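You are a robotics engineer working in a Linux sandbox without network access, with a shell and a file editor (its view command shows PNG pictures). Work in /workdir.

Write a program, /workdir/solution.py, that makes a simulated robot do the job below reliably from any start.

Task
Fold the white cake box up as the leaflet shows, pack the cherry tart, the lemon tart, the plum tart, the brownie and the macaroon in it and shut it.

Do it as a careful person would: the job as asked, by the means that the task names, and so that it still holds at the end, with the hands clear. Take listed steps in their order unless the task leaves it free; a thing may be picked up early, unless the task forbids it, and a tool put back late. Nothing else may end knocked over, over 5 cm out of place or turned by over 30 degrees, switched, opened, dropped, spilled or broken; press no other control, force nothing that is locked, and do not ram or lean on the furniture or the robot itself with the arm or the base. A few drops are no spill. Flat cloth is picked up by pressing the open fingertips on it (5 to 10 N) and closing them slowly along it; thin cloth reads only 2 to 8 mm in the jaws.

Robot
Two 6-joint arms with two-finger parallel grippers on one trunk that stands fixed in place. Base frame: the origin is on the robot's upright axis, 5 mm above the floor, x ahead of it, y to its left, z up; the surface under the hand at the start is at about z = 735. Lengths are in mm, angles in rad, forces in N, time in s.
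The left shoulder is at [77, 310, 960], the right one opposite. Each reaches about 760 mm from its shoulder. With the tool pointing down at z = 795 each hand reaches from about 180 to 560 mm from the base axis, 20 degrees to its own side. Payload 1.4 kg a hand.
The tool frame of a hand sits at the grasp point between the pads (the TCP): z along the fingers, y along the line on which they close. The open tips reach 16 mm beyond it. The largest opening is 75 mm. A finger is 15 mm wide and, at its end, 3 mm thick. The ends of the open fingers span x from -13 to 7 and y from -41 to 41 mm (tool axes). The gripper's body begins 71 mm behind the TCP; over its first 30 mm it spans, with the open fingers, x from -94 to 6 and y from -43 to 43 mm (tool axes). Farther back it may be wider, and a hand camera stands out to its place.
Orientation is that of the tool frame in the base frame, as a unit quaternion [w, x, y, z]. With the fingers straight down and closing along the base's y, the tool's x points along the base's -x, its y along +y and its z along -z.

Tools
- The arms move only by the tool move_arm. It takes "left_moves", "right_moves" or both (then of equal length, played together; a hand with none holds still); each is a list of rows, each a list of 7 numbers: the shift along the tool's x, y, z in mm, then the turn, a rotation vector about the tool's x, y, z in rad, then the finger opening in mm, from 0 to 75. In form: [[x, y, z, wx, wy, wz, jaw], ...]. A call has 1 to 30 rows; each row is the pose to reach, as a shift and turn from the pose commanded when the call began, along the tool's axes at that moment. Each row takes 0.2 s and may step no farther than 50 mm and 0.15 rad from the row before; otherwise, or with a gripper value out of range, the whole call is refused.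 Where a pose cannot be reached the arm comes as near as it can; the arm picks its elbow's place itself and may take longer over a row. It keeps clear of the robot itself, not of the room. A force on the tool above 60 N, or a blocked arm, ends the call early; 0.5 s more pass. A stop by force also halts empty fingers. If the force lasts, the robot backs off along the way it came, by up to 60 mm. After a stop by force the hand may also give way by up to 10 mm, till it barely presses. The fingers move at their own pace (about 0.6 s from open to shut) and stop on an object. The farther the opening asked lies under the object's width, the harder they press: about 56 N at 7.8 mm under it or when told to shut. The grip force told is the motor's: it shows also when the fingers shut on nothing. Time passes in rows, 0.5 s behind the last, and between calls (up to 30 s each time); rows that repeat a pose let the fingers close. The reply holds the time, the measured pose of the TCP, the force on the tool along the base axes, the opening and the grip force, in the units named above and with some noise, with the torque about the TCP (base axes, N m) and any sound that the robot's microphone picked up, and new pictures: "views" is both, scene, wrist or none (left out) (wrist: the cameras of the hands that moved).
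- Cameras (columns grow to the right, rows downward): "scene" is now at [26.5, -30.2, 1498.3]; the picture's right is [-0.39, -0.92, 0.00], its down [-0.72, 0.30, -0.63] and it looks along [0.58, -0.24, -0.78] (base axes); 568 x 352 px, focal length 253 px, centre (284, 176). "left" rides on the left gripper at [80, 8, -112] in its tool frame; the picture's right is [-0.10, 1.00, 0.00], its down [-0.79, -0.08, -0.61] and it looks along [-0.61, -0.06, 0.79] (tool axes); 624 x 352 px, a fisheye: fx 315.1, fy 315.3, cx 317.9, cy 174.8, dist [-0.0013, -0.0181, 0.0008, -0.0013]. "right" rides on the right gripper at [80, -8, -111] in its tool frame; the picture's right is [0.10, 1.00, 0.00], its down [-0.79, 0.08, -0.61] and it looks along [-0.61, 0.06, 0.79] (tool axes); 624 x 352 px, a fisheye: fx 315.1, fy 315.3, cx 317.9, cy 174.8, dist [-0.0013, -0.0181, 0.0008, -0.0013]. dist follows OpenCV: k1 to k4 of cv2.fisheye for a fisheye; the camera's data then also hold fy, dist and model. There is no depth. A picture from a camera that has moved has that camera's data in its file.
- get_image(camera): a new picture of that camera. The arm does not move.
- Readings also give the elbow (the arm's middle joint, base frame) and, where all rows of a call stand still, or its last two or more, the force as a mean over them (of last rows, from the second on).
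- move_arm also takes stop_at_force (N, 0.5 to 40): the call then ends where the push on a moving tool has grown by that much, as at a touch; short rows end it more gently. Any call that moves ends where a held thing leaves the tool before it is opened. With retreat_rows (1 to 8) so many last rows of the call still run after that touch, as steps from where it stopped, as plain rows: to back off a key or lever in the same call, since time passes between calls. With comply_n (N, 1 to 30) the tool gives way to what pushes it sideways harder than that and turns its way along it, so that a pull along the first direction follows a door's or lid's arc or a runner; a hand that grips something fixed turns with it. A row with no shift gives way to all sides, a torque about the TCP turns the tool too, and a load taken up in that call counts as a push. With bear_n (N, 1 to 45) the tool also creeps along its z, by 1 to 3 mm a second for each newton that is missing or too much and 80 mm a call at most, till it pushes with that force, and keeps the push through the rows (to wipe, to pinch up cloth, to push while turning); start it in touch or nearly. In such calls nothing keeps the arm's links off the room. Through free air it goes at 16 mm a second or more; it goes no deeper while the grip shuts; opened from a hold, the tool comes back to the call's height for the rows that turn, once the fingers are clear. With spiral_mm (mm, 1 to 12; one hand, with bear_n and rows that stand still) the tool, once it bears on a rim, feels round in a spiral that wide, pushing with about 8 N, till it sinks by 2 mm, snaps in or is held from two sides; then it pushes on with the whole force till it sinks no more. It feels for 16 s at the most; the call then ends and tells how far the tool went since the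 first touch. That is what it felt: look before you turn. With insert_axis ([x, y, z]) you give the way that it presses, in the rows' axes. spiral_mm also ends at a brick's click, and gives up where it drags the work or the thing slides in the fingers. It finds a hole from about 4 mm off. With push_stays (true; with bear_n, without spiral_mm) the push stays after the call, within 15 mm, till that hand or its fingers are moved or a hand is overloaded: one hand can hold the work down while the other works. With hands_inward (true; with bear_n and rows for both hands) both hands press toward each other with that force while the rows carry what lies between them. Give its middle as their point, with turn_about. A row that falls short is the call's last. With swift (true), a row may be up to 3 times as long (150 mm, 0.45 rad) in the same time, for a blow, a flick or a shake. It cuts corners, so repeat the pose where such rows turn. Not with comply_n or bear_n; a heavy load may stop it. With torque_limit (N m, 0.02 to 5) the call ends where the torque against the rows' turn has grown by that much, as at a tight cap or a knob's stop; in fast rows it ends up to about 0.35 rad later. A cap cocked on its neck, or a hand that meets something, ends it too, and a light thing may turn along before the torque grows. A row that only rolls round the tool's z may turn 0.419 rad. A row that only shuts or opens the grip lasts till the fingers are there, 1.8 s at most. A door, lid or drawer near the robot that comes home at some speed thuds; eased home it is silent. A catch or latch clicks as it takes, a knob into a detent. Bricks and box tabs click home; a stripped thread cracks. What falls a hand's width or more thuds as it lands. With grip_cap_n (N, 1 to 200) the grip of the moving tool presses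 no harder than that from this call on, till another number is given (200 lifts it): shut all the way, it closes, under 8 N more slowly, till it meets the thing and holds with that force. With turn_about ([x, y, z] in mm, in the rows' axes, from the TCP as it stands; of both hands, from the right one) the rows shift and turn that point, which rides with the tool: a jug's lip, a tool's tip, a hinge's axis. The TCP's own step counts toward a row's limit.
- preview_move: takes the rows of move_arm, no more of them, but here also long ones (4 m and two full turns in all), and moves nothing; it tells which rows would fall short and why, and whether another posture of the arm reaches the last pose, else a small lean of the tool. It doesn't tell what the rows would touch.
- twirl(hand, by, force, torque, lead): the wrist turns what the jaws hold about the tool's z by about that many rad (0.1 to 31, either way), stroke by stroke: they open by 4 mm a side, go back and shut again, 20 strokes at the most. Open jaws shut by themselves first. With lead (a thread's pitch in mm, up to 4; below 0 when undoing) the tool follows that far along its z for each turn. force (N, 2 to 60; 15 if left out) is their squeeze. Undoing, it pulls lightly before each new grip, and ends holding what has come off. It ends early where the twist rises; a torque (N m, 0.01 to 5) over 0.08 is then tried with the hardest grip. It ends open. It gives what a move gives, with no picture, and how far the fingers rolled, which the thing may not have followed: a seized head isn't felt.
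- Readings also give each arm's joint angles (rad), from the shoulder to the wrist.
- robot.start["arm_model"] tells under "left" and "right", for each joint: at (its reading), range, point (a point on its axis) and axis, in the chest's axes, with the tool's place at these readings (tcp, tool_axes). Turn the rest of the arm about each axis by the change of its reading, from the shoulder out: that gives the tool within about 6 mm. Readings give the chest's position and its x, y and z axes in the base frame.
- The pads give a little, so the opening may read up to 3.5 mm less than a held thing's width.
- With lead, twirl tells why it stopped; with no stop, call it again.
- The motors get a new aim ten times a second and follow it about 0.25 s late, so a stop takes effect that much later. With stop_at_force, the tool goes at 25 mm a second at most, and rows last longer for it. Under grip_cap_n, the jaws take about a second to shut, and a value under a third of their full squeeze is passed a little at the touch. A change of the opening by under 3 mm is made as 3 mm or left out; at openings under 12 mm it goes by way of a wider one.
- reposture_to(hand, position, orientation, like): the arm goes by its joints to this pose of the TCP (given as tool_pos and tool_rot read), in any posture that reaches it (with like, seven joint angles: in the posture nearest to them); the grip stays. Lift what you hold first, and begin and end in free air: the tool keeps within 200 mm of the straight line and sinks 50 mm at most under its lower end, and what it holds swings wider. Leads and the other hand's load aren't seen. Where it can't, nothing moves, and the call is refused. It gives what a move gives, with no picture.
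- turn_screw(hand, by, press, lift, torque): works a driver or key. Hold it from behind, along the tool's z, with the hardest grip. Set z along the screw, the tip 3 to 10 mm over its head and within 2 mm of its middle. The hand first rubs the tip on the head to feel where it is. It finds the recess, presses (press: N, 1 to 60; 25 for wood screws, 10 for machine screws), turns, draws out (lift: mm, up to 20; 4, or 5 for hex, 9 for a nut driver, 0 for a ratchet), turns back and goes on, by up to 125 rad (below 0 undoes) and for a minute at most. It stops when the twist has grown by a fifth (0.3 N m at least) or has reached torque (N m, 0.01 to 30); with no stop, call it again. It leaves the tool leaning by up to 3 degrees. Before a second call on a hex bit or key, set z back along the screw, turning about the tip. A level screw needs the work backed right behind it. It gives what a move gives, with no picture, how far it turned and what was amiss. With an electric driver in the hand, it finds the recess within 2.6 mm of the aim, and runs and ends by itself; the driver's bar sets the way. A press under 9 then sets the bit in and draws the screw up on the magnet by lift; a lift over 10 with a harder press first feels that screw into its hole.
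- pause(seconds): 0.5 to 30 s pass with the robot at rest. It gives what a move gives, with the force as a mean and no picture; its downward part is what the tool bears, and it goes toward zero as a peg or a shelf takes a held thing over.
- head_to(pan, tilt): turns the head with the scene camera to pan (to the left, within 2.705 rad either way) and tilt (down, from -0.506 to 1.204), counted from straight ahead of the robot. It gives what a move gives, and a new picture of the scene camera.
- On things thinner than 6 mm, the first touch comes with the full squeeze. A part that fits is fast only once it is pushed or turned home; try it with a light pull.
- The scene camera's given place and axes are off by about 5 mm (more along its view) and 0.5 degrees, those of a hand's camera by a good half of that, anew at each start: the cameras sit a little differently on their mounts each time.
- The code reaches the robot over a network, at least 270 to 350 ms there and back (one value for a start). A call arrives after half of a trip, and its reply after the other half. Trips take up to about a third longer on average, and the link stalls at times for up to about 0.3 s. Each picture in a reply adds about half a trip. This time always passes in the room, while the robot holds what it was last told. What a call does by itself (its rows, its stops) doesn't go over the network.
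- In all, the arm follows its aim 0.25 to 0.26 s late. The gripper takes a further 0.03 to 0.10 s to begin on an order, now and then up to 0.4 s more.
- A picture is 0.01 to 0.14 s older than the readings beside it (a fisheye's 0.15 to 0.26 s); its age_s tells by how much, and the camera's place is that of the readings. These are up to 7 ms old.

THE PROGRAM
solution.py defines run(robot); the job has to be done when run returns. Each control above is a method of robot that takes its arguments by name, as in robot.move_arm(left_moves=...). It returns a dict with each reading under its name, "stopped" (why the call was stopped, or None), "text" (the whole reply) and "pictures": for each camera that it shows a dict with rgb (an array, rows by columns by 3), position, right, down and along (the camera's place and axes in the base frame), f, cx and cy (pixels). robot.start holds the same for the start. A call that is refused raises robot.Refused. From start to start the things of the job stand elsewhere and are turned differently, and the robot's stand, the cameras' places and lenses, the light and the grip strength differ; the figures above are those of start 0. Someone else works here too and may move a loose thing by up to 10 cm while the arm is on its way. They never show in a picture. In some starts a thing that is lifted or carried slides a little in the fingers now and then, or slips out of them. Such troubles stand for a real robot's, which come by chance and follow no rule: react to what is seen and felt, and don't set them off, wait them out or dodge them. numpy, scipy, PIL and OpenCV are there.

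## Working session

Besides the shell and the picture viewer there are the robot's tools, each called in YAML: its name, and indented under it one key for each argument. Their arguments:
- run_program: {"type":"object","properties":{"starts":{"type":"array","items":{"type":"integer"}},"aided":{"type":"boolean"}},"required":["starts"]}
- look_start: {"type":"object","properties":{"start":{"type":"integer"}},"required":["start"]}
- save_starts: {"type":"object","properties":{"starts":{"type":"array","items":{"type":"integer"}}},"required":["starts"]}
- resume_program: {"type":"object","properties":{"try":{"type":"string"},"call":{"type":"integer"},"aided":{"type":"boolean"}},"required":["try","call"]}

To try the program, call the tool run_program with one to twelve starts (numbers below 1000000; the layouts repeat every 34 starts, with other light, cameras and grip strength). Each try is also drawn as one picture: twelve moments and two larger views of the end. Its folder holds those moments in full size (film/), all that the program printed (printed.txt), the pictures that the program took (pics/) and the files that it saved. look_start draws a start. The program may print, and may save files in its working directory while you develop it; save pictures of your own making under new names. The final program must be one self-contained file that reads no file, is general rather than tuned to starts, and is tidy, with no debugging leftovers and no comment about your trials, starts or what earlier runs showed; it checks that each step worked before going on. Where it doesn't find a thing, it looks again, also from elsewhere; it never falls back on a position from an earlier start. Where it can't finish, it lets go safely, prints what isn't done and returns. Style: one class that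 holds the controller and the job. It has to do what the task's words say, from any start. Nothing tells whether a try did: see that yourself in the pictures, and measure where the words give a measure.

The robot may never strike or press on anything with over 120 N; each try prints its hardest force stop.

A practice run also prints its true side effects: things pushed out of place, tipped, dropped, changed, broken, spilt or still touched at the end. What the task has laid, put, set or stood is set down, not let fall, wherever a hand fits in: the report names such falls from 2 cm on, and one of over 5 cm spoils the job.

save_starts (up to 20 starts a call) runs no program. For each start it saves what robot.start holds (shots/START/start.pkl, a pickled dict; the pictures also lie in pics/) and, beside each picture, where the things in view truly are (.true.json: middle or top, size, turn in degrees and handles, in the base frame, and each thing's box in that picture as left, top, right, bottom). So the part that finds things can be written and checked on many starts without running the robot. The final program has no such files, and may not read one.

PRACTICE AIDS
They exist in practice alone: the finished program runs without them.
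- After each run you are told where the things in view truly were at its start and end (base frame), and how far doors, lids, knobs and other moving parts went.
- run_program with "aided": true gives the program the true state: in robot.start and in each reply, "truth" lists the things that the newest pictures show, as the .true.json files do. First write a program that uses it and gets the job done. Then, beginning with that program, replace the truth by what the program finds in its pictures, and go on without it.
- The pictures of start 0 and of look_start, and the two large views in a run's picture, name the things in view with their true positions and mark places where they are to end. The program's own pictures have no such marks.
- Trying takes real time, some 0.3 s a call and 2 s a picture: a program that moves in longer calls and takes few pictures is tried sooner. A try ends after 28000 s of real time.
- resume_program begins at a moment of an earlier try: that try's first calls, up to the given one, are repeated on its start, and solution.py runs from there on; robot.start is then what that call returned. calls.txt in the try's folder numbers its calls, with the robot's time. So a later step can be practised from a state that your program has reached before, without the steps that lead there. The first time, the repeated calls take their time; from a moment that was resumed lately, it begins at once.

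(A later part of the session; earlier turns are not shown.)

```bash
cd /workdir; ls; ls dev; wc -l dev/p*.py; cat dev/mk.sh
```

```text
dev
pics
runs
shots
solution.py
start0
an1.py
an2.py
an3.py
an4.py
an5.py
an6.py
an7.py
an8.py
an_arms.py
base0.py
bx.py
cam.py
dbg.py
e_dent.py
e_ear.py
e_grip.py
e_l0.py
e_l1.py
e_part.py
e_roll.py
e_sq.py
e_x.py
earsim.py
er.py
exp.py
exp1.py
exp_arms.py
exp_click.py
exp_horn.py
exp_lift.py
exp_lift2.py
exp_pack.py
exp_roll.py
exp_shut.py
exp_stroke.py
exp_stroke2.py
exp_tuck.py
fake.py
fk.sh
fl.py
gr.py
jt.py
kin.py
lib.py
logs.py
lp.py
mac.py
map.py
mk.sh
mont.py
nt.sh
old
old_p1.txt
ortho.py
ov.py
p0_head.py
p1_arm.py
p2_see.py
p3_survey.py
p4_fold.py
p5_plan.py
p6_pack.py
p7_shut.py
p8_job.py
part.sh
pd.py
pd2.py
pd3.py
pt.py
reach.py
rl.py
sm.sh
sq.sh
st_bend.py
st_first.py
t_drag.py
t_far.py
t_first.py
t_pack.py
t_roll.py
t_roll2.py
t_see.py
t_shut.py
tab.py
tab2.py
tips.py
tr.py
truetip.py
vis.py
zoom.py
   311 dev/p0_head.py
   320 dev/p1_arm.py
   286 dev/p2_see.py
   100 dev/p3_survey.py
   472 dev/p4_fold.py
   186 dev/p5_plan.py
   244 dev/p6_pack.py
   128 dev/p7_shut.py
    75 dev/p8_job.py
    20 dev/pd.py
    43 dev/pd2.py
    17 dev/pd3.py
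    12 dev/pt.py
  2214 total
#!/bin/bash
# mk.sh [expfile] [run folder, call number to resume after]
cd /workdir; cat dev/p[0-9]*_*.py dev/dbg.py > dev/lib.py; cat dev/lib.py ${1:-dev/exp.py} > solution.py
if [ -n "$2" ]; then python3 - "$2" "$3" >> solution.py <<'P'
import sys,pickle,base64,zlib
L=pickle.load(open(sys.argv[1]+'/log.pkl','rb')); e=[e for _,_,e in L if e and e['n']==int(sys.argv[2])+1][0]
print('STATE=%r'%base64.b64encode(zlib.compress(pickle.dumps(e['pre']))))
P
fi
python3 -c "import solution"
```

```bash
cd /workdir; cat dev/p0_head.py
```

```text
"""Folds the cake box as its leaflet shows, packs the five pastries in it and shuts it.

Lengths are in mm and poses are 4x4 matrices. The box frame has its origin on the table under the
middle of the box's floor, u towards the box's right side, v towards its back and z up.
"""
import re
from collections import namedtuple
from contextlib import suppress
from functools import partial
from itertools import product

import cv2
import numpy as np
from scipy.spatial import ConvexHull
from scipy.spatial.distance import cdist
from scipy.spatial.transform import Rotation

HANDS = ('left', 'right')
OTHER = {'left': 'right', 'right': 'left'}
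UP = np.array([0., 0., 1.])


def rotation(vector):
    return cv2.Rodrigues(np.asarray(vector, float))[0]


def rotvec(matrix):
    return Rotation.from_matrix(matrix).as_rotvec()


def unit(v):
    v = np.asarray(v, float)
    return v / (np.linalg.norm(v, axis=-1, keepdims=True) + 1e-12)


def about(axis, degrees):
    return rotation(unit(axis) * np.radians(degrees))


def pose(R=np.eye(3), p=(0, 0, 0)):
    M = np.eye(4)
    M[:3, :3], M[:3, 3] = R, p
    return M


def inverse(M):
    return pose(M[:3, :3].T, -M[:3, :3].T @ M[:3, 3])


def apply(M, points):
    return np.asarray(points, float) @ M[:3, :3].T + M[:3, 3]


def nudged(M, twist):
    """The pose shifted by twist[:3] and turned on the spot by twist[3:]."""
    return pose(rotation(twist[3:]) @ M[:3, :3], M[:3, 3] + twist[:3])


def gap(A, B):
    """The twist that nudges pose A into pose B."""
    return np.r_[B[:3, 3] - A[:3, 3], rotvec(B[:3, :3] @ A[:3, :3].T)]


def inside(polygon, points):
    a = np.asarray(polygon, float)
    b = np.roll(a, -1, 0)
    x, y = points[:, 0, None], points[:, 1, None]
    cross = (b[:, 0] - a[:, 0]) * (y - a[:, 1]) / (b[:, 1] - a[:, 1] + 1e-12) + a[:, 0]
    return (((a[:, 1] > y) != (b[:, 1] > y)) & (x < cross)).sum(1) % 2 == 1


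def project(picture, points):
    """Pixels of points that are given in the camera's own frame."""
    x, y, z = points[..., 0], points[..., 1], points[..., 2]
    if picture.get('model') == 'fisheye':
        r = np.hypot(x, y) + 1e-9
        angle = np.arctan2(r, z)
        scale = angle * np.polyval([*picture['dist'][::-1], 1], np.minimum(angle, 1.4) ** 2) / r
    else:
        scale = 1 / np.maximum(z, 1.)
    return np.stack([picture['cx'] + picture['f'] * scale * x,
                     picture['cy'] + picture.get('fy', picture['f']) * scale * y], -1)


def rays(picture, pixels):
    """Unit rays through pixels, in the camera's own frame."""
    pixels = np.asarray(pixels, float)
    x = (pixels[..., 0] - picture['cx']) / picture['f']
    y = (pixels[..., 1] - picture['cy']) / picture.get('fy', picture['f'])
    if picture.get('model') != 'fisheye':
        return unit(np.stack([x, y, np.ones_like(x)], -1))
    angle = r = np.hypot(x, y) + 1e-9
    for _ in range(6):
        angle = r / np.polyval([*picture['dist'][::-1], 1], angle ** 2)
    return np.stack([np.sin(angle) * x / r, np.sin(angle) * y / r, np.cos(angle)], -1)


def sample(image, pixels):
    pixels = np.asarray(pixels, np.float32)
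    return cv2.remap(image, pixels[..., 0], pixels[..., 1], cv2.INTER_LINEAR, borderMode=cv2.BORDER_REPLICATE)


def corners(low, high):
    return np.array([[x, y, z] for x in (low[0], high[0]) for y in (low[1], high[1]) for z in (low[2], high[2])], float)


def filled(vertices):
    """Points along the edges of a convex body."""
    pairs = np.unique(np.sort(ConvexHull(vertices).simplices[:, [[0, 1], [1, 2], [2, 0]]].reshape(-1, 2)), axis=0)
    return np.unique(np.vstack([np.linspace(a, b, int(np.linalg.norm(b - a) / 18) + 2) for a, b in vertices[pairs]]), axis=0)


def finer(path, parts):
    """The path with each leg cut into parts."""
    path = np.array(path, float)
    return np.vstack([path[:1], *np.linspace(path[:-1], path[1:], parts + 1, axis=1)[:, 1:]])


def polar(radius, degrees):
    return radius * np.array([np.cos(np.radians(degrees)), np.sin(np.radians(degrees))])


def wrapped(radians):
    return (radians + np.pi) % (2 * np.pi) - np.pi


# A grid of places (x, y) on and around the table, CELL apart.
CELL = 4.
GRID = np.stack(np.meshgrid(np.arange(0, 1100, CELL), np.arange(-900, 760, CELL), indexing='ij'), -1)


def cells(points):
    """Column and row of places in the grid."""
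    return (np.asarray(points)[..., 1::-1] - GRID[0, 0, ::-1]) / CELL


def disc(radius):
    return cv2.getStructuringElement(cv2.MORPH_ELLIPSE, (2 * radius + 1,) * 2)


def grown(mask, radius):
    return cv2.dilate(mask.astype(np.uint8), disc(radius)) > 0


def opened(mask, radius):
    return grown(~grown(~mask, radius), radius)


def depth(mask):
    """For each cell of the grid how far it lies inside the mask."""
    inner, outer = (cv2.distanceTransform(part.astype(np.uint8), cv2.DIST_L2, 5) for part in (mask, ~mask))
    return CELL * (inner - outer)


def largest_patch(mask):
    count, labels = cv2.connectedComponents(mask.astype(np.uint8))
    return mask & (labels == np.bincount(labels.ravel(), mask.ravel(), count).argmax())


def convex(mask):
    if not mask.any():
        return mask
    return cv2.fillConvexPoly(mask.astype(np.uint8), cv2.convexHull(np.argwhere(mask)[:, ::-1].astype(np.int32)), 1) > 0


def beyond_edge(score):
    """The cells beyond the straight line that cuts the most negative score off the near side of the grid."""
    def cut(degrees):
        steps = ((GRID @ polar(1, degrees) + 900) / CELL).astype(int)
        total = np.cumsum(np.bincount(steps.ravel(), score.ravel()))
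        return total.min(), steps > total.argmin()

    return min(map(cut, range(-50, 51)), key=lambda option: option[0])[1]


def blank_panels():
    """name: (parent, point on the crease, direction away from the crease, outline), on the flat blank."""
    def both(half):
        return half + [(-u, v) for u, v in half[::-1]]

    panels = {
        'floor': (None, None, None, both([(96.5, -86.5), (96.5, 86.5)])),
        'front': ('floor', (0, -86.5), (0, -1), both([(97.7, -127.7), (97.7, -86.5)])),
        'top': ('front', (0, -127.7), (0, -1), both([(93.7, -134.5), (93.7, -127.7)])),
        'inner': ('top', (0, -134.5), (0, -1), both([(37.5, -173.4), (37.5, -176.1), (72, -176.1), (72, -173.4),
                                                     (91.7, -173.4), (93, -134.5)])),
        'back': ('floor', (0, 86.5), (0, 1), both([(96.5, 86.5), (96.5, 127.5)])),
        'lid': ('back', (0, 127.5), (0, 1), both([(92.3, 127.5), (92.3, 290.5)])),
        'flap': ('lid', (0, 290.5), (0, 1), both([(86.2, 290.5), (75.2, 323.5)]))}
    for name, s in (('R', 1), ('L', -1)):
        def mirrored(points):
            return [(s * u, v) for u, v in points][::s]

        panels['side' + name] = ('floor', (s * 96.5, 0), (s, 0), mirrored(
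            [(96.5, -83.2), (137.5, -83.2), (137.5, 83.2), (96.5, 83.2)]))
        panels['fear' + name] = ('side' + name, (s * 117, -83.2), (0, -1), mirrored(
            [(99.8, -135.3), (124.3, -135.3), (135.4, -117.5), (135.4, -83.2), (99.8, -83.2)]))
        panels['bear' + name] = ('side' + name, (s * 117, 83.2), (0, 1), mirrored(
            [(99.5, 83.2), (135.4, 83.2), (135.4, 112.7), (124.3, 130.8), (99.5, 130.8)]))
        panels['wing' + name] = ('lid', (s * 92.3, 209), (s, 0), mirrored(
            [(92.3, 132), (102, 135.8), (111, 145.2), (118.3, 155.8), (124.8, 170), (124.8, 271), (92.3, 284)]))
    return panels


CARD = 3.
PANELS = blank_panels()
NAMES = list(PANELS)
LENGTH = {name: ((np.array(outline) - point) @ away).max() for name, (_, point, away, outline) in PANELS.items() if point}
LENGTH['inner'] = 39.
SLOTS = [[(s * 36.5, -77.6), (s * 72.8, -77.6), (s * 72.8, -81.4), (s * 36.5, -81.4)][::s] for s in (1, -1)]


def turned_body(*rings, sides=16):
    """Points round a body, from its rings (radius, height)."""
    return np.array([[*polar(radius, (k + .5) * 360 / sides), z] for radius, z in rings for k in range(sides)])


# For each pastry its width, the height at which to grip it, whether it is brittle, its body and the part of it
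# that shows its own colour.
Pastry = namedtuple('Pastry', 'width waist brittle body face')
TART = Pastry(46, 10, False, turned_body((19, 0), (23, 20)), turned_body((17, 20)))
PASTRIES = {'cherry tart': TART, 'lemon tart': TART, 'plum tart': TART,
            'brownie': Pastry(40, 11, False, *[turned_body((28, 0), (28, 24), sides=4)] * 2),
            'macaroon': Pastry(42, 6, True, *[turned_body((20, 0), (21, 6), (18, 16), (10, 23), (1, 25))] * 2)}

# The thickness of their board, the height at which they are carried, and places (u, v) for them in the box.
BOARD, CARRY = 12., 62.
BERTHS = [(-49, 38), (-49, -32), (49, 38), (49, -32), (0, 3), (0, 44), (0, -38), (-56, 3), (56, 3)]

# A pastry farther than FAR from both shoulders is hard to reach; the board is then drawn nearer by NUDGE.
FAR, NUDGE = 670., np.array([-36., 0, 0])

# Colours against the white card's, as logarithms of red to green, green to blue and brightness: means and spreads.
COLOURS = {'cherry tart': ((1.1, 0, -1.2), (.3, .27, .35)),
           'lemon tart': ((.19, 1.2, -.5), (.06, .27, .35)),
           'plum tart': ((.48, -.4, -1.1), (.15, .25, .35)),
           'brownie': ((.25, .1, -1.15), (.05, .06, .35)),
           'macaroon': ((.13, .24, -.1), (.045, .05, .3)),
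           'crust': ((.23, .48, -.4), (.05, .1, .35)),
           'board': ((.29, .33, -.75), (.055, .09, .35)),
           'table': ((-.25, .1, -.7), (.12, .08, .45)),
           'grey': ((0, 0, -.5), (.04, .05, .7))}
IN_GLARE = {'cherry tart': ('plum tart', 'brownie'), 'plum tart': ('brownie',), 'lemon tart': ('macaroon',)}

# The right arm at zero angles, from the chest; the left one is its mirror image.
AXIS_POINTS = np.array([[60, -300, 0], [80, -300, 0], [80, -300, 264], [20, -300, 509], [20, -300, 583],
                        [20, -300, 583]], float)
AXES = np.array([[0, 0, 1], [0, 1, 0], [0, 1, 0], [0, 1, 0], [1, 0, 0], [0, 1, 0]], float)
TOOL = pose(about([1, 0, 0], -90), [64, -133.7, 583])
MIRROR = {'right': np.eye(4), 'left': np.diag([1., -1, 1, 1])}
SHOULDER = {hand: apply(MIRROR[hand], AXIS_POINTS[0]) for hand in HANDS}
SPAN = np.array([[-2.58, -1.53, .3, -1.535, .04, -2.055], [3.01, 2.05, 3.05, 1.535, 3.1, 2.055]])
STIFFNESS = np.array([68, 68, 68, 8.5, 8.5, 8.5]) * 1000
MOST_GIVE = .35
JOINT_LAG = np.array([.005, .011, .010, .008, .008, .008])

# In the tool frame: one finger with the jaws shut, the rest of the hand, and the end of the fingers.
FINGER = np.array([[6.5, 0, 16], [6.5, 2.5, 16], [-5.5, 0, 16], [-5.5, 2.5, 16], [7, 0, -66], [7, 25, -66],
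                   [7, 25, -50], [7, 8, -12], [-56, 0, -36], [-56, 20, -40], [-94, 0, -55], [-94, 25, -55]], float)
BODY = [corners((-94, -45, -100), (7, 45, -62)), corners((-78, -34, -190), (-10, 34, -100)),
        corners((-10, -22, -126), (95, 22, -98))]
FILLED = [filled(part) for part in [FINGER] + BODY]
TIP = np.array([.5, 0, 16])

# A waypoint: true pose, jaw opening, the push to exert there (force and moment) and speed in mm a second.
Way = namedtuple('Way', 'pose jaw push speed', defaults=(None, np.zeros(6), None))

# How a hand stands to a crease: which way round, where along it, and how far it leans to its camera's side.
Stance = namedtuple('Stance', 'hand flip along pitch')

# How a hand presses on the card: where in the box frame, with what heading, and how far it leans to its camera's side.
Hold = namedtuple('Hold', 'hand u v heading pitch')

# How a hand holds a pastry: the place of its foot, the way the fingers point, how far they lean and fall short of its middle,
# and the height at which they grip it.
Grasp = namedtuple('Grasp', 'x y z heading pitch short waist')

# A stroke presses this hard (N) and rolls the hand from HEEL to TILT. A crease keeps the share SET of what it was bent
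# beyond FLEX. A flap counts as flat below FLAT, and its edge slides on a finger beyond STEEP (degrees).
PRESS, HEEL, TILT, SET, FLEX, FLAT, STEEP = 24., -5.5, 32., .62, 14., 8., 96.

# For each kind of flap the angle to bend it to, the angle at which it should rest afterwards, and the least that will do.
FOLDS = {'side': (163, 84, 75), 'top': (135, 52, 52), 'front': (84, 26, 26), 'wing': (165, 87, 83), 'flap': (112, 48, 48)}

# Angles and spreads of the creases that the locked front wall holds.
LOCKED = {'front': (89, 1), 'top': (88, 1), 'inner': (91, 1), 'sideR': (88.5, 1), 'sideL': (88.5, 1), 'fearR': (90, 1), 'fearL': (90, 1)}

# Angles from which to start looking for a panel that hangs on another one of unknown angle.
GUESSES = {'inner': (0, 30, 57, 99), 'lid': (0, 15, 30, 45, 60, 95)}

# Room to spare for a hand: no more than AMPLE is looked for, and with less than ENOUGH the box is moved.
AMPLE, ENOUGH = 20., 4.

# Where the hands wait, and the place of the box (x, y, yaw) at which both arms reach best round it.
PARKED = {hand: Way(pose(np.diag([-1., 1, -1]), [250, y, 1000]), 75.) for hand, y in zip(HANDS, (480, -480))}
WORKPLACE = np.array([415, -75, np.radians(185)])

# A step of the job and the creases that it bends: plan() gives its room and how the hands stand, do() takes the latter.
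Step = namedtuple('Step', 'what creases plan do')

# Layout of the filter's state: the box's pose, each arm's joint offsets and remaining pose error,
# the scene camera's pose error and the angles of the creases (degrees).
BOX, PLACE = slice(0, 6), [0, 1, 5]
OFFSETS = {'left': slice(6, 12), 'right': slice(18, 24)}
SLACK = {'left': slice(12, 18), 'right': slice(24, 30), 'scene': slice(30, 36)}
CREASE = {name: 35 + i for i, name in enumerate(NAMES) if i}
SLACK_SD = np.array([1.5, 1.5, 1.5, .006, .006, .006])


class Trouble(Exception):
    """A step that could not be done."""
```

```bash
cd /workdir; sed -n 1,250p dev/p4_fold.py
```

```text
    # ------------------------------------------------------------------ placing fingers at a crease

    def crease(self, name, along=0.):
        """A frame on the underside of a panel's crease: x along it, y away from the parent, z up from the parent."""
        parent, point, away, _ = PANELS[name]
        R = np.array([[away[1], -away[0], 0], [*away, 0], UP]).T
        return self.box() @ self.panel_poses()[parent] @ pose(R, [*point, 0]) @ pose(p=[along, 0, 0])

    @staticmethod
    def fingertip(frame, stance, point, tilt, jaw, force=(0, 0), offset=0.):
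        """The end of the fingers at a point (out, up) from a crease, exerting a force (out, up) there.

        The jaws close across the crease, and the tilt raises the outer finger. The offset tells how far
        outward from the middle of the jaws the point lies.
        """
        R = about([1, 0, 0], tilt)
        point, force = np.array([stance.along, *point]), frame[:3, 1:3] @ force
        M = (frame @ pose(R @ about([0, 1, 0], -stance.flip * stance.pitch), point + .1 * abs(stance.pitch) * R[:, 2])
             @ pose(np.diag([-stance.flip, stance.flip, -1.]), [0, -offset, 0]) @ pose(p=-TIP))
        return Way(M, float(np.clip(jaw, 0, 75)), np.r_[force, np.cross(apply(frame, point) - M[:3, 3], force)])

    def astride(self, frame, stance, inset, tilt, jaw, height=0., press=0., share=0.):
        """The inner fingertip on the card inside a crease, the outer one beyond it, where it bears a share of the press."""
        way = self.fingertip(frame, stance, (-inset - 2.5, CARD + height), tilt, jaw, (0, -press), -jaw / 2 - 2.5)
        return way._replace(push=way.push - np.r_[0, 0, 0, share * press * jaw * frame[:3, 0]])

    @staticmethod
    def stances(hands, alongs, pitches):
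        """All stances of these kinds, those from early in each list first."""
        stances = [Stance(*kind) for kind in product(hands, (1, -1), alongs, pitches)]
        return sorted(stances, key=lambda s: 3 * hands.index(s.hand) + .7 * alongs.index(s.along) + 2 * pitches.index(s.pitch))

    def hover(self, hand, make):
        """Brings a hand to the waypoint that make() gives and looks, till the box is seen to have stayed."""
        for _ in range(4):
            way = make()
            self.see(self.travel(hand, way.pose, way.jaw, hold=2, views='both', grip=200))
            if np.linalg.norm(gap(way.pose, make().pose) * [1, 1, .3, 100, 100, 100]) < 15:
                return
        raise Trouble('the box keeps moving')

    # ------------------------------------------------------------------ bending a flap against a braced finger

    def profile(self, name):
        """Length and angle of a flap out to the corner that a finger takes; how far out and up the flap reaches."""
        poses = self.panel_poses()
        to_crease = inverse(self.crease(name)) @ self.box()
        chain = {'top': ('top', 'inner'), 'front': ('front', 'top', 'inner')}.get(name, (name,))
        ends = [apply(to_crease @ poses[part], [*(np.add(PANELS[part][1], LENGTH[part] * np.array(PANELS[part][2]))), CARD / 2])
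                for part in chain]
        y, z = ends[int(name == 'top' or name == 'front' and self.angle(name) < FLAT)][1:] - [0, CARD / 2]
        return np.hypot(y, z), np.degrees(np.arctan2(z, y)), max(0., *(end[1] for end in ends)), max(end[2] for end in ends)

    @staticmethod
    def stroke(length, inset, start, target):
        """Tilts, jaw openings and flap angles of a stroke.

        The hand first rolls the flap up without sliding on its edge; if the flap is then steep enough
        to slide, the jaws close on to the target.
        """
        def edge(angle, tilt):
            """The opening at which the outer finger touches the flap, and how far up the finger its edge lies."""
            root = polar(CARD / 2, angle - 90 - tilt) + polar(inset + 2.5, -tilt) + polar(CARD / 2, -90 - tilt)
            end = root + polar(length, angle - tilt)
            at_tip = root[0] + (end[0] - root[0]) * np.clip(-root[1] / (end[1] - root[1] + 1e-9), 0, 1)
            return max(end[0], at_tip if angle > 90 else 0) - 2.5, end[1]

        first = -np.degrees(np.arctan2(CARD, length + inset + 6)) if start < FLAT else 0.
        path, angle, grip = [], start, edge(start, first)[1]
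        for tilt in np.linspace(first, TILT, 9):
            while angle < min(target, 88 + tilt) and edge(angle + .5, tilt)[1] <= grip:
                angle += .5
            path.append((tilt, edge(angle, tilt)[0], angle))
        if angle > STEEP:
            path += [(TILT, edge(step, TILT)[0], step) for step in np.linspace(angle, target, int(abs(target - angle) / 9) + 2)[1:]]
        return path

    def flap_stance(self, name):
        frame, points = self.crease(name), self.obstacles(box=False)

        def room(stance):
            at = partial(self.astride, frame, stance, 36)
            ways = [self.astride(frame, stance, 22, HEEL, 75, press=PRESS, share=.5), at(TILT, 18, press=PRESS),
                    at(TILT, 60, press=PRESS), at(0, 75, 90 if name == 'front' else 75)]
            least = self.room(stance.hand, ways, points)
            return least + 12 * (least > 8 and not stance.pitch)

        alongs = {'side': (0, -25, 25, -50, 50), 'wing': (0, -25, 25), 'flap': (0, -25, 25)}.get(name[:4], (0,))
        return self.roomiest(self.stances(('right', 'left'), alongs, (0, 12, 22)), room)

    def side_stance(self, pick):
        """Of the sides still to be folded, the one that pick (max or min) takes by its room."""
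        names = sorted(('sideR', 'sideL'), key=self.angle)
        plans = {name: self.flap_stance(name) for name in names[:1 + int(self.angle(names[1]) < 74)]}
        name = pick(sorted(plans, reverse=True), key=lambda each: min(plans[each][0], AMPLE))
        return plans[name][0], (name, plans[name][1])

    def level_on(self, hand, at, axis):
        """Rolls a pressing hand from its outer fingertip towards the inner one. Returns the tilt at which both bear."""
        most = -np.inf
        for tilt in np.arange(HEEL, 1.5, .7):
            moment = axis @ self.move(**{hand: [at(tilt)]})[hand + '_moment']
            most = max(most, moment)
            if moment < most - .6:
                return tilt - .35
        return HEEL + 1 if most < 0 else -2.

    def approach(self, name, stance, target):
        """Brings a hand over a flap. Returns the stroke to make and the maker of its waypoints."""
        def plan():
            length, start, extent, height = self.profile(name)
            inset = min(48. if name == 'front' else 36., 68 - extent)
            at = partial(self.astride, self.crease(name), stance, inset)
            return at(0, 75, max(height + 20, 58)), self.stroke(length, inset, max(0., start), target + start - self.angle(name)), at

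        if np.linalg.norm(gap(self.goal[stance.hand].pose, plan()[0].pose) * [1, 1, .3, 100, 100, 100]) > 25:
            self.hover(stance.hand, lambda: plan()[0])
        return plan()

    def prise(self, name, stance, misses):
        """Lifts a flat flap by friction on its edge, with the outer fingertip starting on the table. Returns as bend does.

        The top of the front wall is pinched gently, or the crease next to it would bend in its stead.
        The table helps to take the pinch, unless it has proved slippery.
        """
        above, ((_, width, start), *path), at = self.approach(name, stance, 90)
        hand, gentle, spare, relief = stance.hand, name == 'top', at.args[2] - 10, .4 * self.slippery
        firm = not gentle and self.off_trunk(hand, at(HEEL, 75, press=PRESS + 6, share=.5)) > 2
        pressing = partial(at, jaw=75, press=PRESS + 6 * firm, share=.5)
        self.move(**{hand: [above, at(HEEL, 75, 10), at(HEEL, 75, 2)._replace(speed=30), pressing(HEEL)]}, speed=100)
        first = self.level_on(hand, pressing, self.crease(name)[:3, 0])
        ways = [pressing(first + 6.5 * part, share=.5 - .2 * part - min(4 * part, relief))._replace(jaw=width - spare)
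                for part in np.linspace(-.25, 1, 21).clip(0) ** 1.5]
        path = [point for point in path if first + 7 < point[0] and (gentle or point[0] < 17)]
        ways += [pressing(tilt, jaw=jaw, share=.35 * (1 - tilt / TILT) - relief)._replace(jaw=jaw - spare) for tilt, jaw, _ in path]
        self.move(**{hand: ways}, speed=20, grip=(9 if gentle else 22) * (1, 1.2, .85)[misses % 3])
        return path[-1][2] - start + self.angle(name), at

    def bend(self, name, stance, target):
        """One stroke on a flap that stands off the table; it stays held. Returns the angle planned and the maker of the waypoints."""
        above, ((_, width, start), *path), at = self.approach(name, stance, target)
        _, last_jaw, last_angle = path[-1]
        reached, low = last_angle - start + self.angle(name), name not in ('front', 'top') and start < 20
        through, spare = reached > target - 3, 9 + 9 * low
        ways = [above._replace(speed=100), at(0, 75, 5)._replace(speed=100), at(0, 75, -1)._replace(speed=30), at(0, 75, press=PRESS),
                *[at(0, width, press=PRESS)._replace(jaw=width - spare)] * 5]
        for tilt, jaw, angle in path:
            pinch = jaw - spare * (angle < last_angle - 5 or not through)
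            way = at(tilt, jaw, press=PRESS, share=-.25 * self.slippery)
            ways.append(way._replace(jaw=float(np.clip(pinch, last_jaw * through, 75))))
        self.move(**{stance.hand: ways}, speed=45 - 15 * low, hold=8 if through else 1, grip=8 if name == 'top' else 13 + 2 * low)
        return reached, at

    def unbend(self, hand, at, height):
        """Lets a bent flap go, rises and takes pictures."""
        self.slippery |= np.linalg.norm(gap(self.tool(hand), self.goal[hand].pose)[:2]) > 16
        jaw, tilt = self.reading[hand + '_gripper_width'], np.degrees(np.linalg.norm(gap(at(0, 75).pose, self.goal[hand].pose)[3:]))
        ways = [at(tilt - 4, min(jaw + 15, 75), press=PRESS), at(tilt / 2, min(max(jaw + 15, 65), 75), press=PRESS / 2),
                at(0, 75, press=8), at(0, 75, 3), at(0, 75, height)]
        return self.move(**{hand: ways}, speed=90, hold=2, grip=200, views='both')

    def fold_flap(self, name, stance):
        """Strokes a flap till it is seen to rest steeply enough."""
        target, wanted, enough = FOLDS[name.rstrip('RL')]
        self.calibrate(stance.hand)
        self.park(OTHER[stance.hand])
        misses = 0
        for _ in range(14):
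            before = self.angle(name)
            if before >= (enough if misses else wanted) or misses > 4:
                break
            if name != 'front' and before < FLAT + 9 * (misses > 0):
                reached, at = self.prise(name, stance, misses + self.failures)
            else:
                reached, at = self.bend(name, stance, target)
            reply = self.unbend(stance.hand, at, 90 if name == 'front' else 65)
            self.loosen(**{name: (max(before, SET * (min(reached, 150) - FLEX)), 8)})
            self.see(reply, name, highest=self.angle(name) + 16)
            misses = (misses + 1) * (self.angle(name) < before + 2)
            if self.juts_out():
                break
        if self.angle(name) < enough:
            raise Trouble('a flap springs back too far')

    # ------------------------------------------------------------------ holding the card down

    def holding(self, hold, height=0., press=0.):
        """Both open fingertips on the card, or at a height above it."""
        frame = self.box() @ pose(about(UP, hold.heading), [hold.u, hold.v, CARD])
        return self.fingertip(frame, Stance(hold.hand, -1, 0, hold.pitch), (0, height), 0, 75, (0, -press))

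    def hold_down(self, hold):
        at = partial(self.holding, hold)
        self.hover(hold.hand, lambda: at(65))
        self.move(**{hold.hand: [at(65), at(6), at(-1)._replace(speed=30), at(0, PRESS)]}, speed=100, hold=1)

    def lift_off(self, hand):
        """Stops pressing, opens the jaws if they grip, and parks the hand."""
        way, width = self.goal[hand], self.reading[hand + '_gripper_width']
        jaw = min(width + 18, 75.) if width > 3 else way.jaw
        if way.push.any() or jaw > way.jaw + 3:
            self.move(**{hand: [way._replace(jaw=jaw), way._replace(jaw=jaw, push=way.push / 6), Way(way.pose, jaw)]}, hold=1)
        self.park(hand)

    # ------------------------------------------------------------------ the ears

    def ear_ways(self, name, stance):
        """The back of the inner finger hooks the ear round, the jaws pinch it to its side wall and let it go."""
        side = PANELS[name][0]
        frame, sense = self.crease(side), -np.prod(np.sign(PANELS[name][1]))
        flare = LENGTH[side] * np.cos(np.radians(np.clip(self.angle(side), 75, 90)))

        def at(inner, outer, beyond, height=12):
            return self.astride(frame, stance._replace(along=sense * (83.2 + beyond)), inner, 0, inner + outer, height)

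        pinch = 6.5 if name.startswith('bear') else 22.5
        end = 36 + .6 * stance.pitch if stance.flip == sense else 52 - .3 * stance.pitch
        path = finer([(-17 - flare, 29 + flare, end), (2 - flare, 10 + flare, end), (16, 10 + flare, end - 6),
                      (28, 10 + flare, end - 21), (33, 9 + flare, 5), (28, 4, -18), (pinch, 1.5, -28)], 3)
        away = finer([path[-1], (30, 2, -24), (52, 2, -20)], 3)
        return (at(*path[0], 62), [at(*point) for point in path],
                [at(*point) for point in away] + [at(52, 16, -20), at(52, 16, -20, 62), at(37, 38, 5, 75)])

    def ear_stances(self, name):
        """A stance at the ear for one hand, and a hold on the card for the other."""
        points, ways, holds = self.obstacles(box=False), {}, {}
        aside = -45 * np.sign(PANELS[name][1][0])
        places = {'left': (-60, -115) if name.startswith('bear') else (-162,),
                  'right': (190,) if name.startswith('bear') else (60, 115)}
        for hand, heading in zip(HANDS, (-90, 90)):
            options = [Hold(hand, u, v, heading + turn, pitch)
                       for pitch, u, v, turn in product((38, 25), (0, aside), places[hand], (0, -30, 30)) if v > -160 or not turn]
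            holds[OTHER[hand]] = options
        alone, chosen = {}, {}

        def hold_room(stance, hold):
            held = self.holding(hold, 0, PRESS)
            if hold not in alone:
                alone[hold] = self.room(hold.hand, [held, self.holding(hold, 65)], points)
            return min(alone[hold], self.room(stance.hand, ways[stance], points, held) - 8) if alone[hold] > 0 else alone[hold]

        def room(stance):
            above, sweep, away = self.ear_ways(name, stance)
            ways[stance] = [away[-3], away[-1], *sweep[::6], above]
            least = self.room(stance.hand, ways[stance], points)
            if least > 0:
                least, chosen[stance] = self.roomiest(holds[stance.hand], partial(hold_room, stance))
            return least
```

```bash
cd /workdir; sed -n 251,520p dev/p4_fold.py
```

```text
        least, stance = self.roomiest(self.stances(('right', 'left'), [0], (20, 30, 10)), room)
        return least, (chosen.get(stance), stance)

    def fold_ear(self, name, choice):
        hold, stance = choice
        hand, enough = stance.hand, 85 if name.startswith('bear') else 66
        for each in HANDS:
            self.calibrate(each)
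        self.park(hand)
        self.hold_down(hold)
        for _ in range(3):
            if self.angle(name) < enough:
                self.hover(hand, lambda: self.ear_ways(name, stance)[0])
                above, sweep, away = self.ear_ways(name, stance)
                self.move(**{hand: [above] + sweep}, speed=60, hold=5, grip=10)
                reply = self.move(**{hand: away}, speed=80, hold=2, grip=200, views='both')
                self.loosen(**{name: (enough + 8, 8)})
                self.see(reply, PANELS[name][0], name)
        if self.angle(name) < enough:
            raise Trouble('an ear springs back too far')
        self.park(hand)
        self.lift_off(hold.hand)

    # ------------------------------------------------------------------ the front wall

    def roll_ways(self, stance):
        """With the outer fingertip braced at the front wall's foot, the inner one levels the inner wall and rolls it over."""
        frame = self.crease('front')

        def at(lean, jaw, foot=(4, 0), force=(0, 0)):
            return self.fingertip(frame, stance, foot, -lean, jaw, force, jaw / 2 + 2.5)

        level = [at(62, 60, (32, 8)), at(62, 60, (8, 1)), at(62, 60, force=(-5, -8)),
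                 *(at(*point, force=(-12, -12)) for point in finer([(62, 60), (51, 57), (42, 60)], 3)), at(42, 60, force=(-8, -20))]
        path = finer([(42, 60), (35, 54), (30, 47), (26, 39), (22, 31), (17, 23)], 3)
        return at(56, 60, (62, 40)), level, [at(*point, force=(-5, -30)) for point in path]

    def upright(self, stance):
        """The room and the stance for the same hand when it stands upright over the front wall."""
        return self.roomiest([stance._replace(pitch=stance.pitch + more) for more in (0, 8, 16, 24)], lambda option: min(
            self.ease(stance.hand, self.fingertip(self.crease('front'), option, (-4, z), 0, 40)) for z in (4, 70)))

    def roll_stances(self):
        """Stances of the hand that holds the front wall up and of the one that rolls the inner wall over.

        Where the holder's fingers widen towards a side wall, it has to lean well away from that.
        """
        frame, points = self.crease('front'), self.obstacles(box=False)

        def room(pair):
            holder, roller = pair
            at = partial(self.astride, frame, holder, 34)
            held = at(TILT + 4, 52, press=PRESS)
            least = self.room(holder.hand, [held, at(0, 75, press=PRESS), at(0, 75, 90)], points)
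            if least < 0:
                return least
            above, _, roll = self.roll_ways(roller)
            return min(least, self.room(roller.hand, [above, *roll[::5]], points, held), self.upright(roller)[0])

        return self.roomiest([(holder, roller) for roller in self.stances(['left'], (45, -45), (0, 12, 24))
                              for holder in self.stances(['right'], [-50 * np.sign(roller.along)], (12, 22, 8))
                              if holder.pitch > 8 or holder.flip * holder.along < 0], room)

    def level_inner_wall(self, holder, roller):
        """Brings the rolling hand on to the wall that the other holds up. The box gives way a little, as both hands feel."""
        above = self.roll_ways(roller)[0]
        self.see(self.travel(roller.hand, above.pose, above.jaw, hold=2, views='both'), 'top')
        above, level, _ = self.roll_ways(roller)
        pivot = apply(self.tool(holder.hand), TIP)
        self.move(**{roller.hand: [above] + level}, speed=60, hold=1)
        shift = apply(self.tool(holder.hand), TIP) - pivot
        tips = apply(self.tool(roller.hand), TIP + np.outer([-.5, .5], [0, level[-1].jaw, 0])) - shift
        turn = min(0., apply(inverse(self.crease('front')), tips)[:, 1].max()) / (roller.along - holder.along)
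        self.x[PLACE] = *(pivot + shift + rotation(turn * UP) @ (self.x[:3] - pivot))[:2], self.x[5] + turn

    def roll_down(self, holder, roller):
        """One hand holds the front wall up while the other rolls the inner wall down over the ears, and stays there."""
        hand = roller.hand
        self.park(hand)
        _, held = self.bend('front', holder, FOLDS['front'][0])
        self.loosen(front=(81, 3), fearR=(93, 6), fearL=(93, 6))
        self.level_inner_wall(holder, roller); rep(self,'left','front',*WATCH)
        _, level, roll = self.roll_ways(roller)
        held = partial(self.astride, self.crease('front'), *held.args[1:])
        back = partial(self.astride, self.crease('front'), holder, 48, TILT)
        self.move(**{holder.hand: [held(TILT, 66, press=PRESS), held(TILT, 66, press=3), held(TILT, 70, 2), back(75, 2),
                                   back(75, press=PRESS), back(60, press=PRESS)]}, speed=50, hold=2, grip=10); rep(self,'left','front',*WATCH)
        for _ in range(3):
            self.move(**{hand: roll}, speed=45, hold=3, grip=40); rep(self,'left','front',*WATCH)
            if self.reading[hand + '_gripper_width'] < roll[-1].jaw + 6:
                break
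            undo = [way._replace(push=way.push / 5) for way in roll[-1:] * 3 + roll[::-2]]
            self.move(**{hand: undo + level[-2:]}, speed=45, hold=3); rep(self,'left','front',*WATCH)
        else:
            self.move(**{hand: level[::-1]}, speed=60)
            raise Trouble('the inner wall jams on the ears')
        self.hold_middle(holder, roller)

    def hold_middle(self, holder, roller):
        """The holding hand lets the front wall go and holds the floor down in its middle, out of the other hand's way."""
        back, middle = (partial(self.astride, self.crease('front'), holder, inset, TILT, 75) for inset in (48, 95))
        ways = [*[back(press=PRESS)] * 3, back(press=6), back(4), back(20), middle(20), middle(-1)._replace(speed=40), middle(press=14)]
        rolled = self.goal[roller.hand]
        self.move(**{roller.hand: [rolled._replace(push=rolled.push / 3)], holder.hand: ways}, speed=80); rep(self,'left','front',*WATCH)
        self.loosen(**LOCKED)

    def squeeze_home(self, stance):
        """The jaws squeeze and rock the double wall till its tabs are over their slots, then ease off and let them sink in.

        The fingertips stay well above the floor, or the inner one would get caught in a slot.
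        """
        def at(height, tilt, jaw, press=0., out=-3.4):
            return self.fingertip(frame, stance, (out, height), tilt, jaw, (0, -press))

        hand, frame = stance.hand, self.crease('front')
        for height in range(16, 46, 5):
            self.move(**{hand: [at(height, -2, 32, out=-12)]}, speed=70, hold=1); rep(self,'left','front',*WATCH)
            if apply(inverse(frame) @ self.tool(hand), TIP)[2] > 13:
                break
        for _ in range(4):
            self.move(**{hand: [at(15, -2, 0)]}, speed=70, hold=6, grip=200); rep(self,'left','front',*WATCH)
            for _ in range(3):
                if self.reading[hand + '_gripper_width'] > 9.5:
                    rocking = ((-7, 5), (-7, 5), (0, 15), (10, 20), (10, 20), (10, 20), (0, 5))
                    ways = [at(15, tilt, 0, press) for tilt, press in rocking]
                    self.move(**{hand: [way for way in ways if self.solve(hand, way.pose, leeway=.1) is not None]}, speed=45, hold=1); rep(self,'left','front',*WATCH)
            for jaw, press in ((0, 3), (13, 0)):
                if self.clicks < 2:
                    self.move(**{hand: [at(14, 1, 0, press), at(14, 1, jaw, press)]}, hold=4, grip=1); rep(self,'left','front',*WATCH)
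            if self.clicks > 1:
                break
        ways = [*[at(14, 0, 13)] * 2, *[at(14, 0, 75)] * 5, at(70, 0, 75)]
        self.see(self.move(**{hand: ways}, speed=80, hold=2, grip=9, views='both'), 'front', 'inner'); rep(self,'left','front',*WATCH)

    def press_home(self):
        """Both open fingertips press on the top of the double wall, over its tabs, if a hand has room for that."""
        def room(option):
            return self.room(option.hand, [self.holding(option, 42, 15), self.holding(option, 75)], points)

        points = self.obstacles(box=False)
        least, hold = self.roomiest([Hold(hand, 0, -80, heading, pitch)
                                     for pitch, hand, heading in product((0, 12, 24), HANDS, (90, -90))], room)
        if least > 0:
            self.park(OTHER[hold.hand])
            self.hover(hold.hand, lambda: self.holding(hold, 75))
            ways = [self.holding(hold, 75)]
            for v in (-79, -83, -75):
                at = partial(self.holding, hold._replace(v=v))
                ways += [at(52), at(42)._replace(speed=30), *[at(42, 17)] * 4, at(42), at(55)]
            self.move(**{hold.hand: ways + ways[:1]}, speed=80); rep(self,hold.hand,'front',*WATCH)

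    def double_wall(self, pair):
        """Rolls the inner wall down, if it is not, and locks its tabs in the floor."""
        def over(height):
            return self.fingertip(self.crease('front'), stance, (-12, height), 0, 50)

        holder, roller = pair
        stance = self.upright(roller)[1]
        if self.clicks < 2:
            if self.angle('front') + self.angle('top') + self.angle('inner') > 245:
                self.park(holder.hand)
                self.hover(roller.hand, lambda: over(70))
                self.move(**{roller.hand: [over(70), over(16)]}, speed=80)
            else:
                self.roll_down(holder, roller)
            self.squeeze_home(stance)
            self.park(roller.hand)
            self.lift_off(holder.hand)
        if self.clicks or self.angle('front') > 80:
            self.press_home()
        if self.clicks < 2:
            raise Trouble('the tabs did not click home')
        self.loosen(**LOCKED)
        self.rims = self.rim_points(locked=True)

    # ------------------------------------------------------------------ the back wall

    def raise_ways(self, wing, stance):
        """A hand takes the lid by a wing, swings it up about the back crease, lets it back to where it rests and leaves."""
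        hinge, frame = self.crease('back'), self.crease(wing)

        def at(angle, lift=0., jaw=0., height=11.):
            swung = hinge @ pose(about([1, 0, 0], max(0., angle - self.angle('back')))) @ inverse(hinge) @ frame
            return self.fingertip(swung, stance, (0, height), 0, jaw, (0, lift))

        swing = finer([(0, 0), (12, 7), (28, 7), (56, 4), (85, 4), (85, 4), (60, 2), (35, 0)], 3)
        return [at(0, 0, 40, 62), at(0, 0, 40), *[at(0)] * 8], [at(*point) for point in swing], [*[at(35, 0, 36)] * 4, at(35, 0, 36, 70)]

    def raise_stances(self):
        """A hold on the floor for the left hand, and a wing with a stance at it for the right one."""
        points, chosen = self.obstacles(box=False), {}

        def room(option):
            take, swing, leave = self.raise_ways(*option)
            least = self.room('right', [take[0], *swing[::6], leave[-1]], points)
            if least > 0:
                aside = -30 * np.sign(PANELS[option[0]][1][0])
                holds = [Hold('left', aside, v, heading, pitch) for v in (40, 25) for pitch in (30, 38) for heading in (-90, -75, -60, -120)]
                own, chosen[option] = self.roomiest(holds, lambda hold: self.room(
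                    'left', [self.holding(hold, 0, PRESS)], points, swing[12]) if self.ease('left', self.holding(hold, 65)) > 0 else -1)
                least = min(least, own)
            return least

        options = [(wing, Stance('right', -side, along * side, -backward))
                   for backward, along in product((33, 24), (9, 30)) for wing, side in (('wingR', 1), ('wingL', -1))]
        least, option = self.roomiest(options, room)
        return least, (chosen.get(option), option)

    def raise_back(self, choice):
        hold, option = choice
        self.park('right')
        self.hold_down(hold)
        self.hover('right', lambda: self.raise_ways(*option)[0][0])
        take, swing, leave = self.raise_ways(*option)
        self.move(right=take + swing, speed=60, grip=30)
        reply = self.move(right=leave, speed=80, hold=2, grip=200, views='both')
        self.loosen(back=(35, 8))
        self.see(reply, 'back')
        if self.angle('back') + self.angle('lid') < 27:
            raise Trouble('the back wall did not come up')
        self.park('right')
        self.lift_off('left')
```

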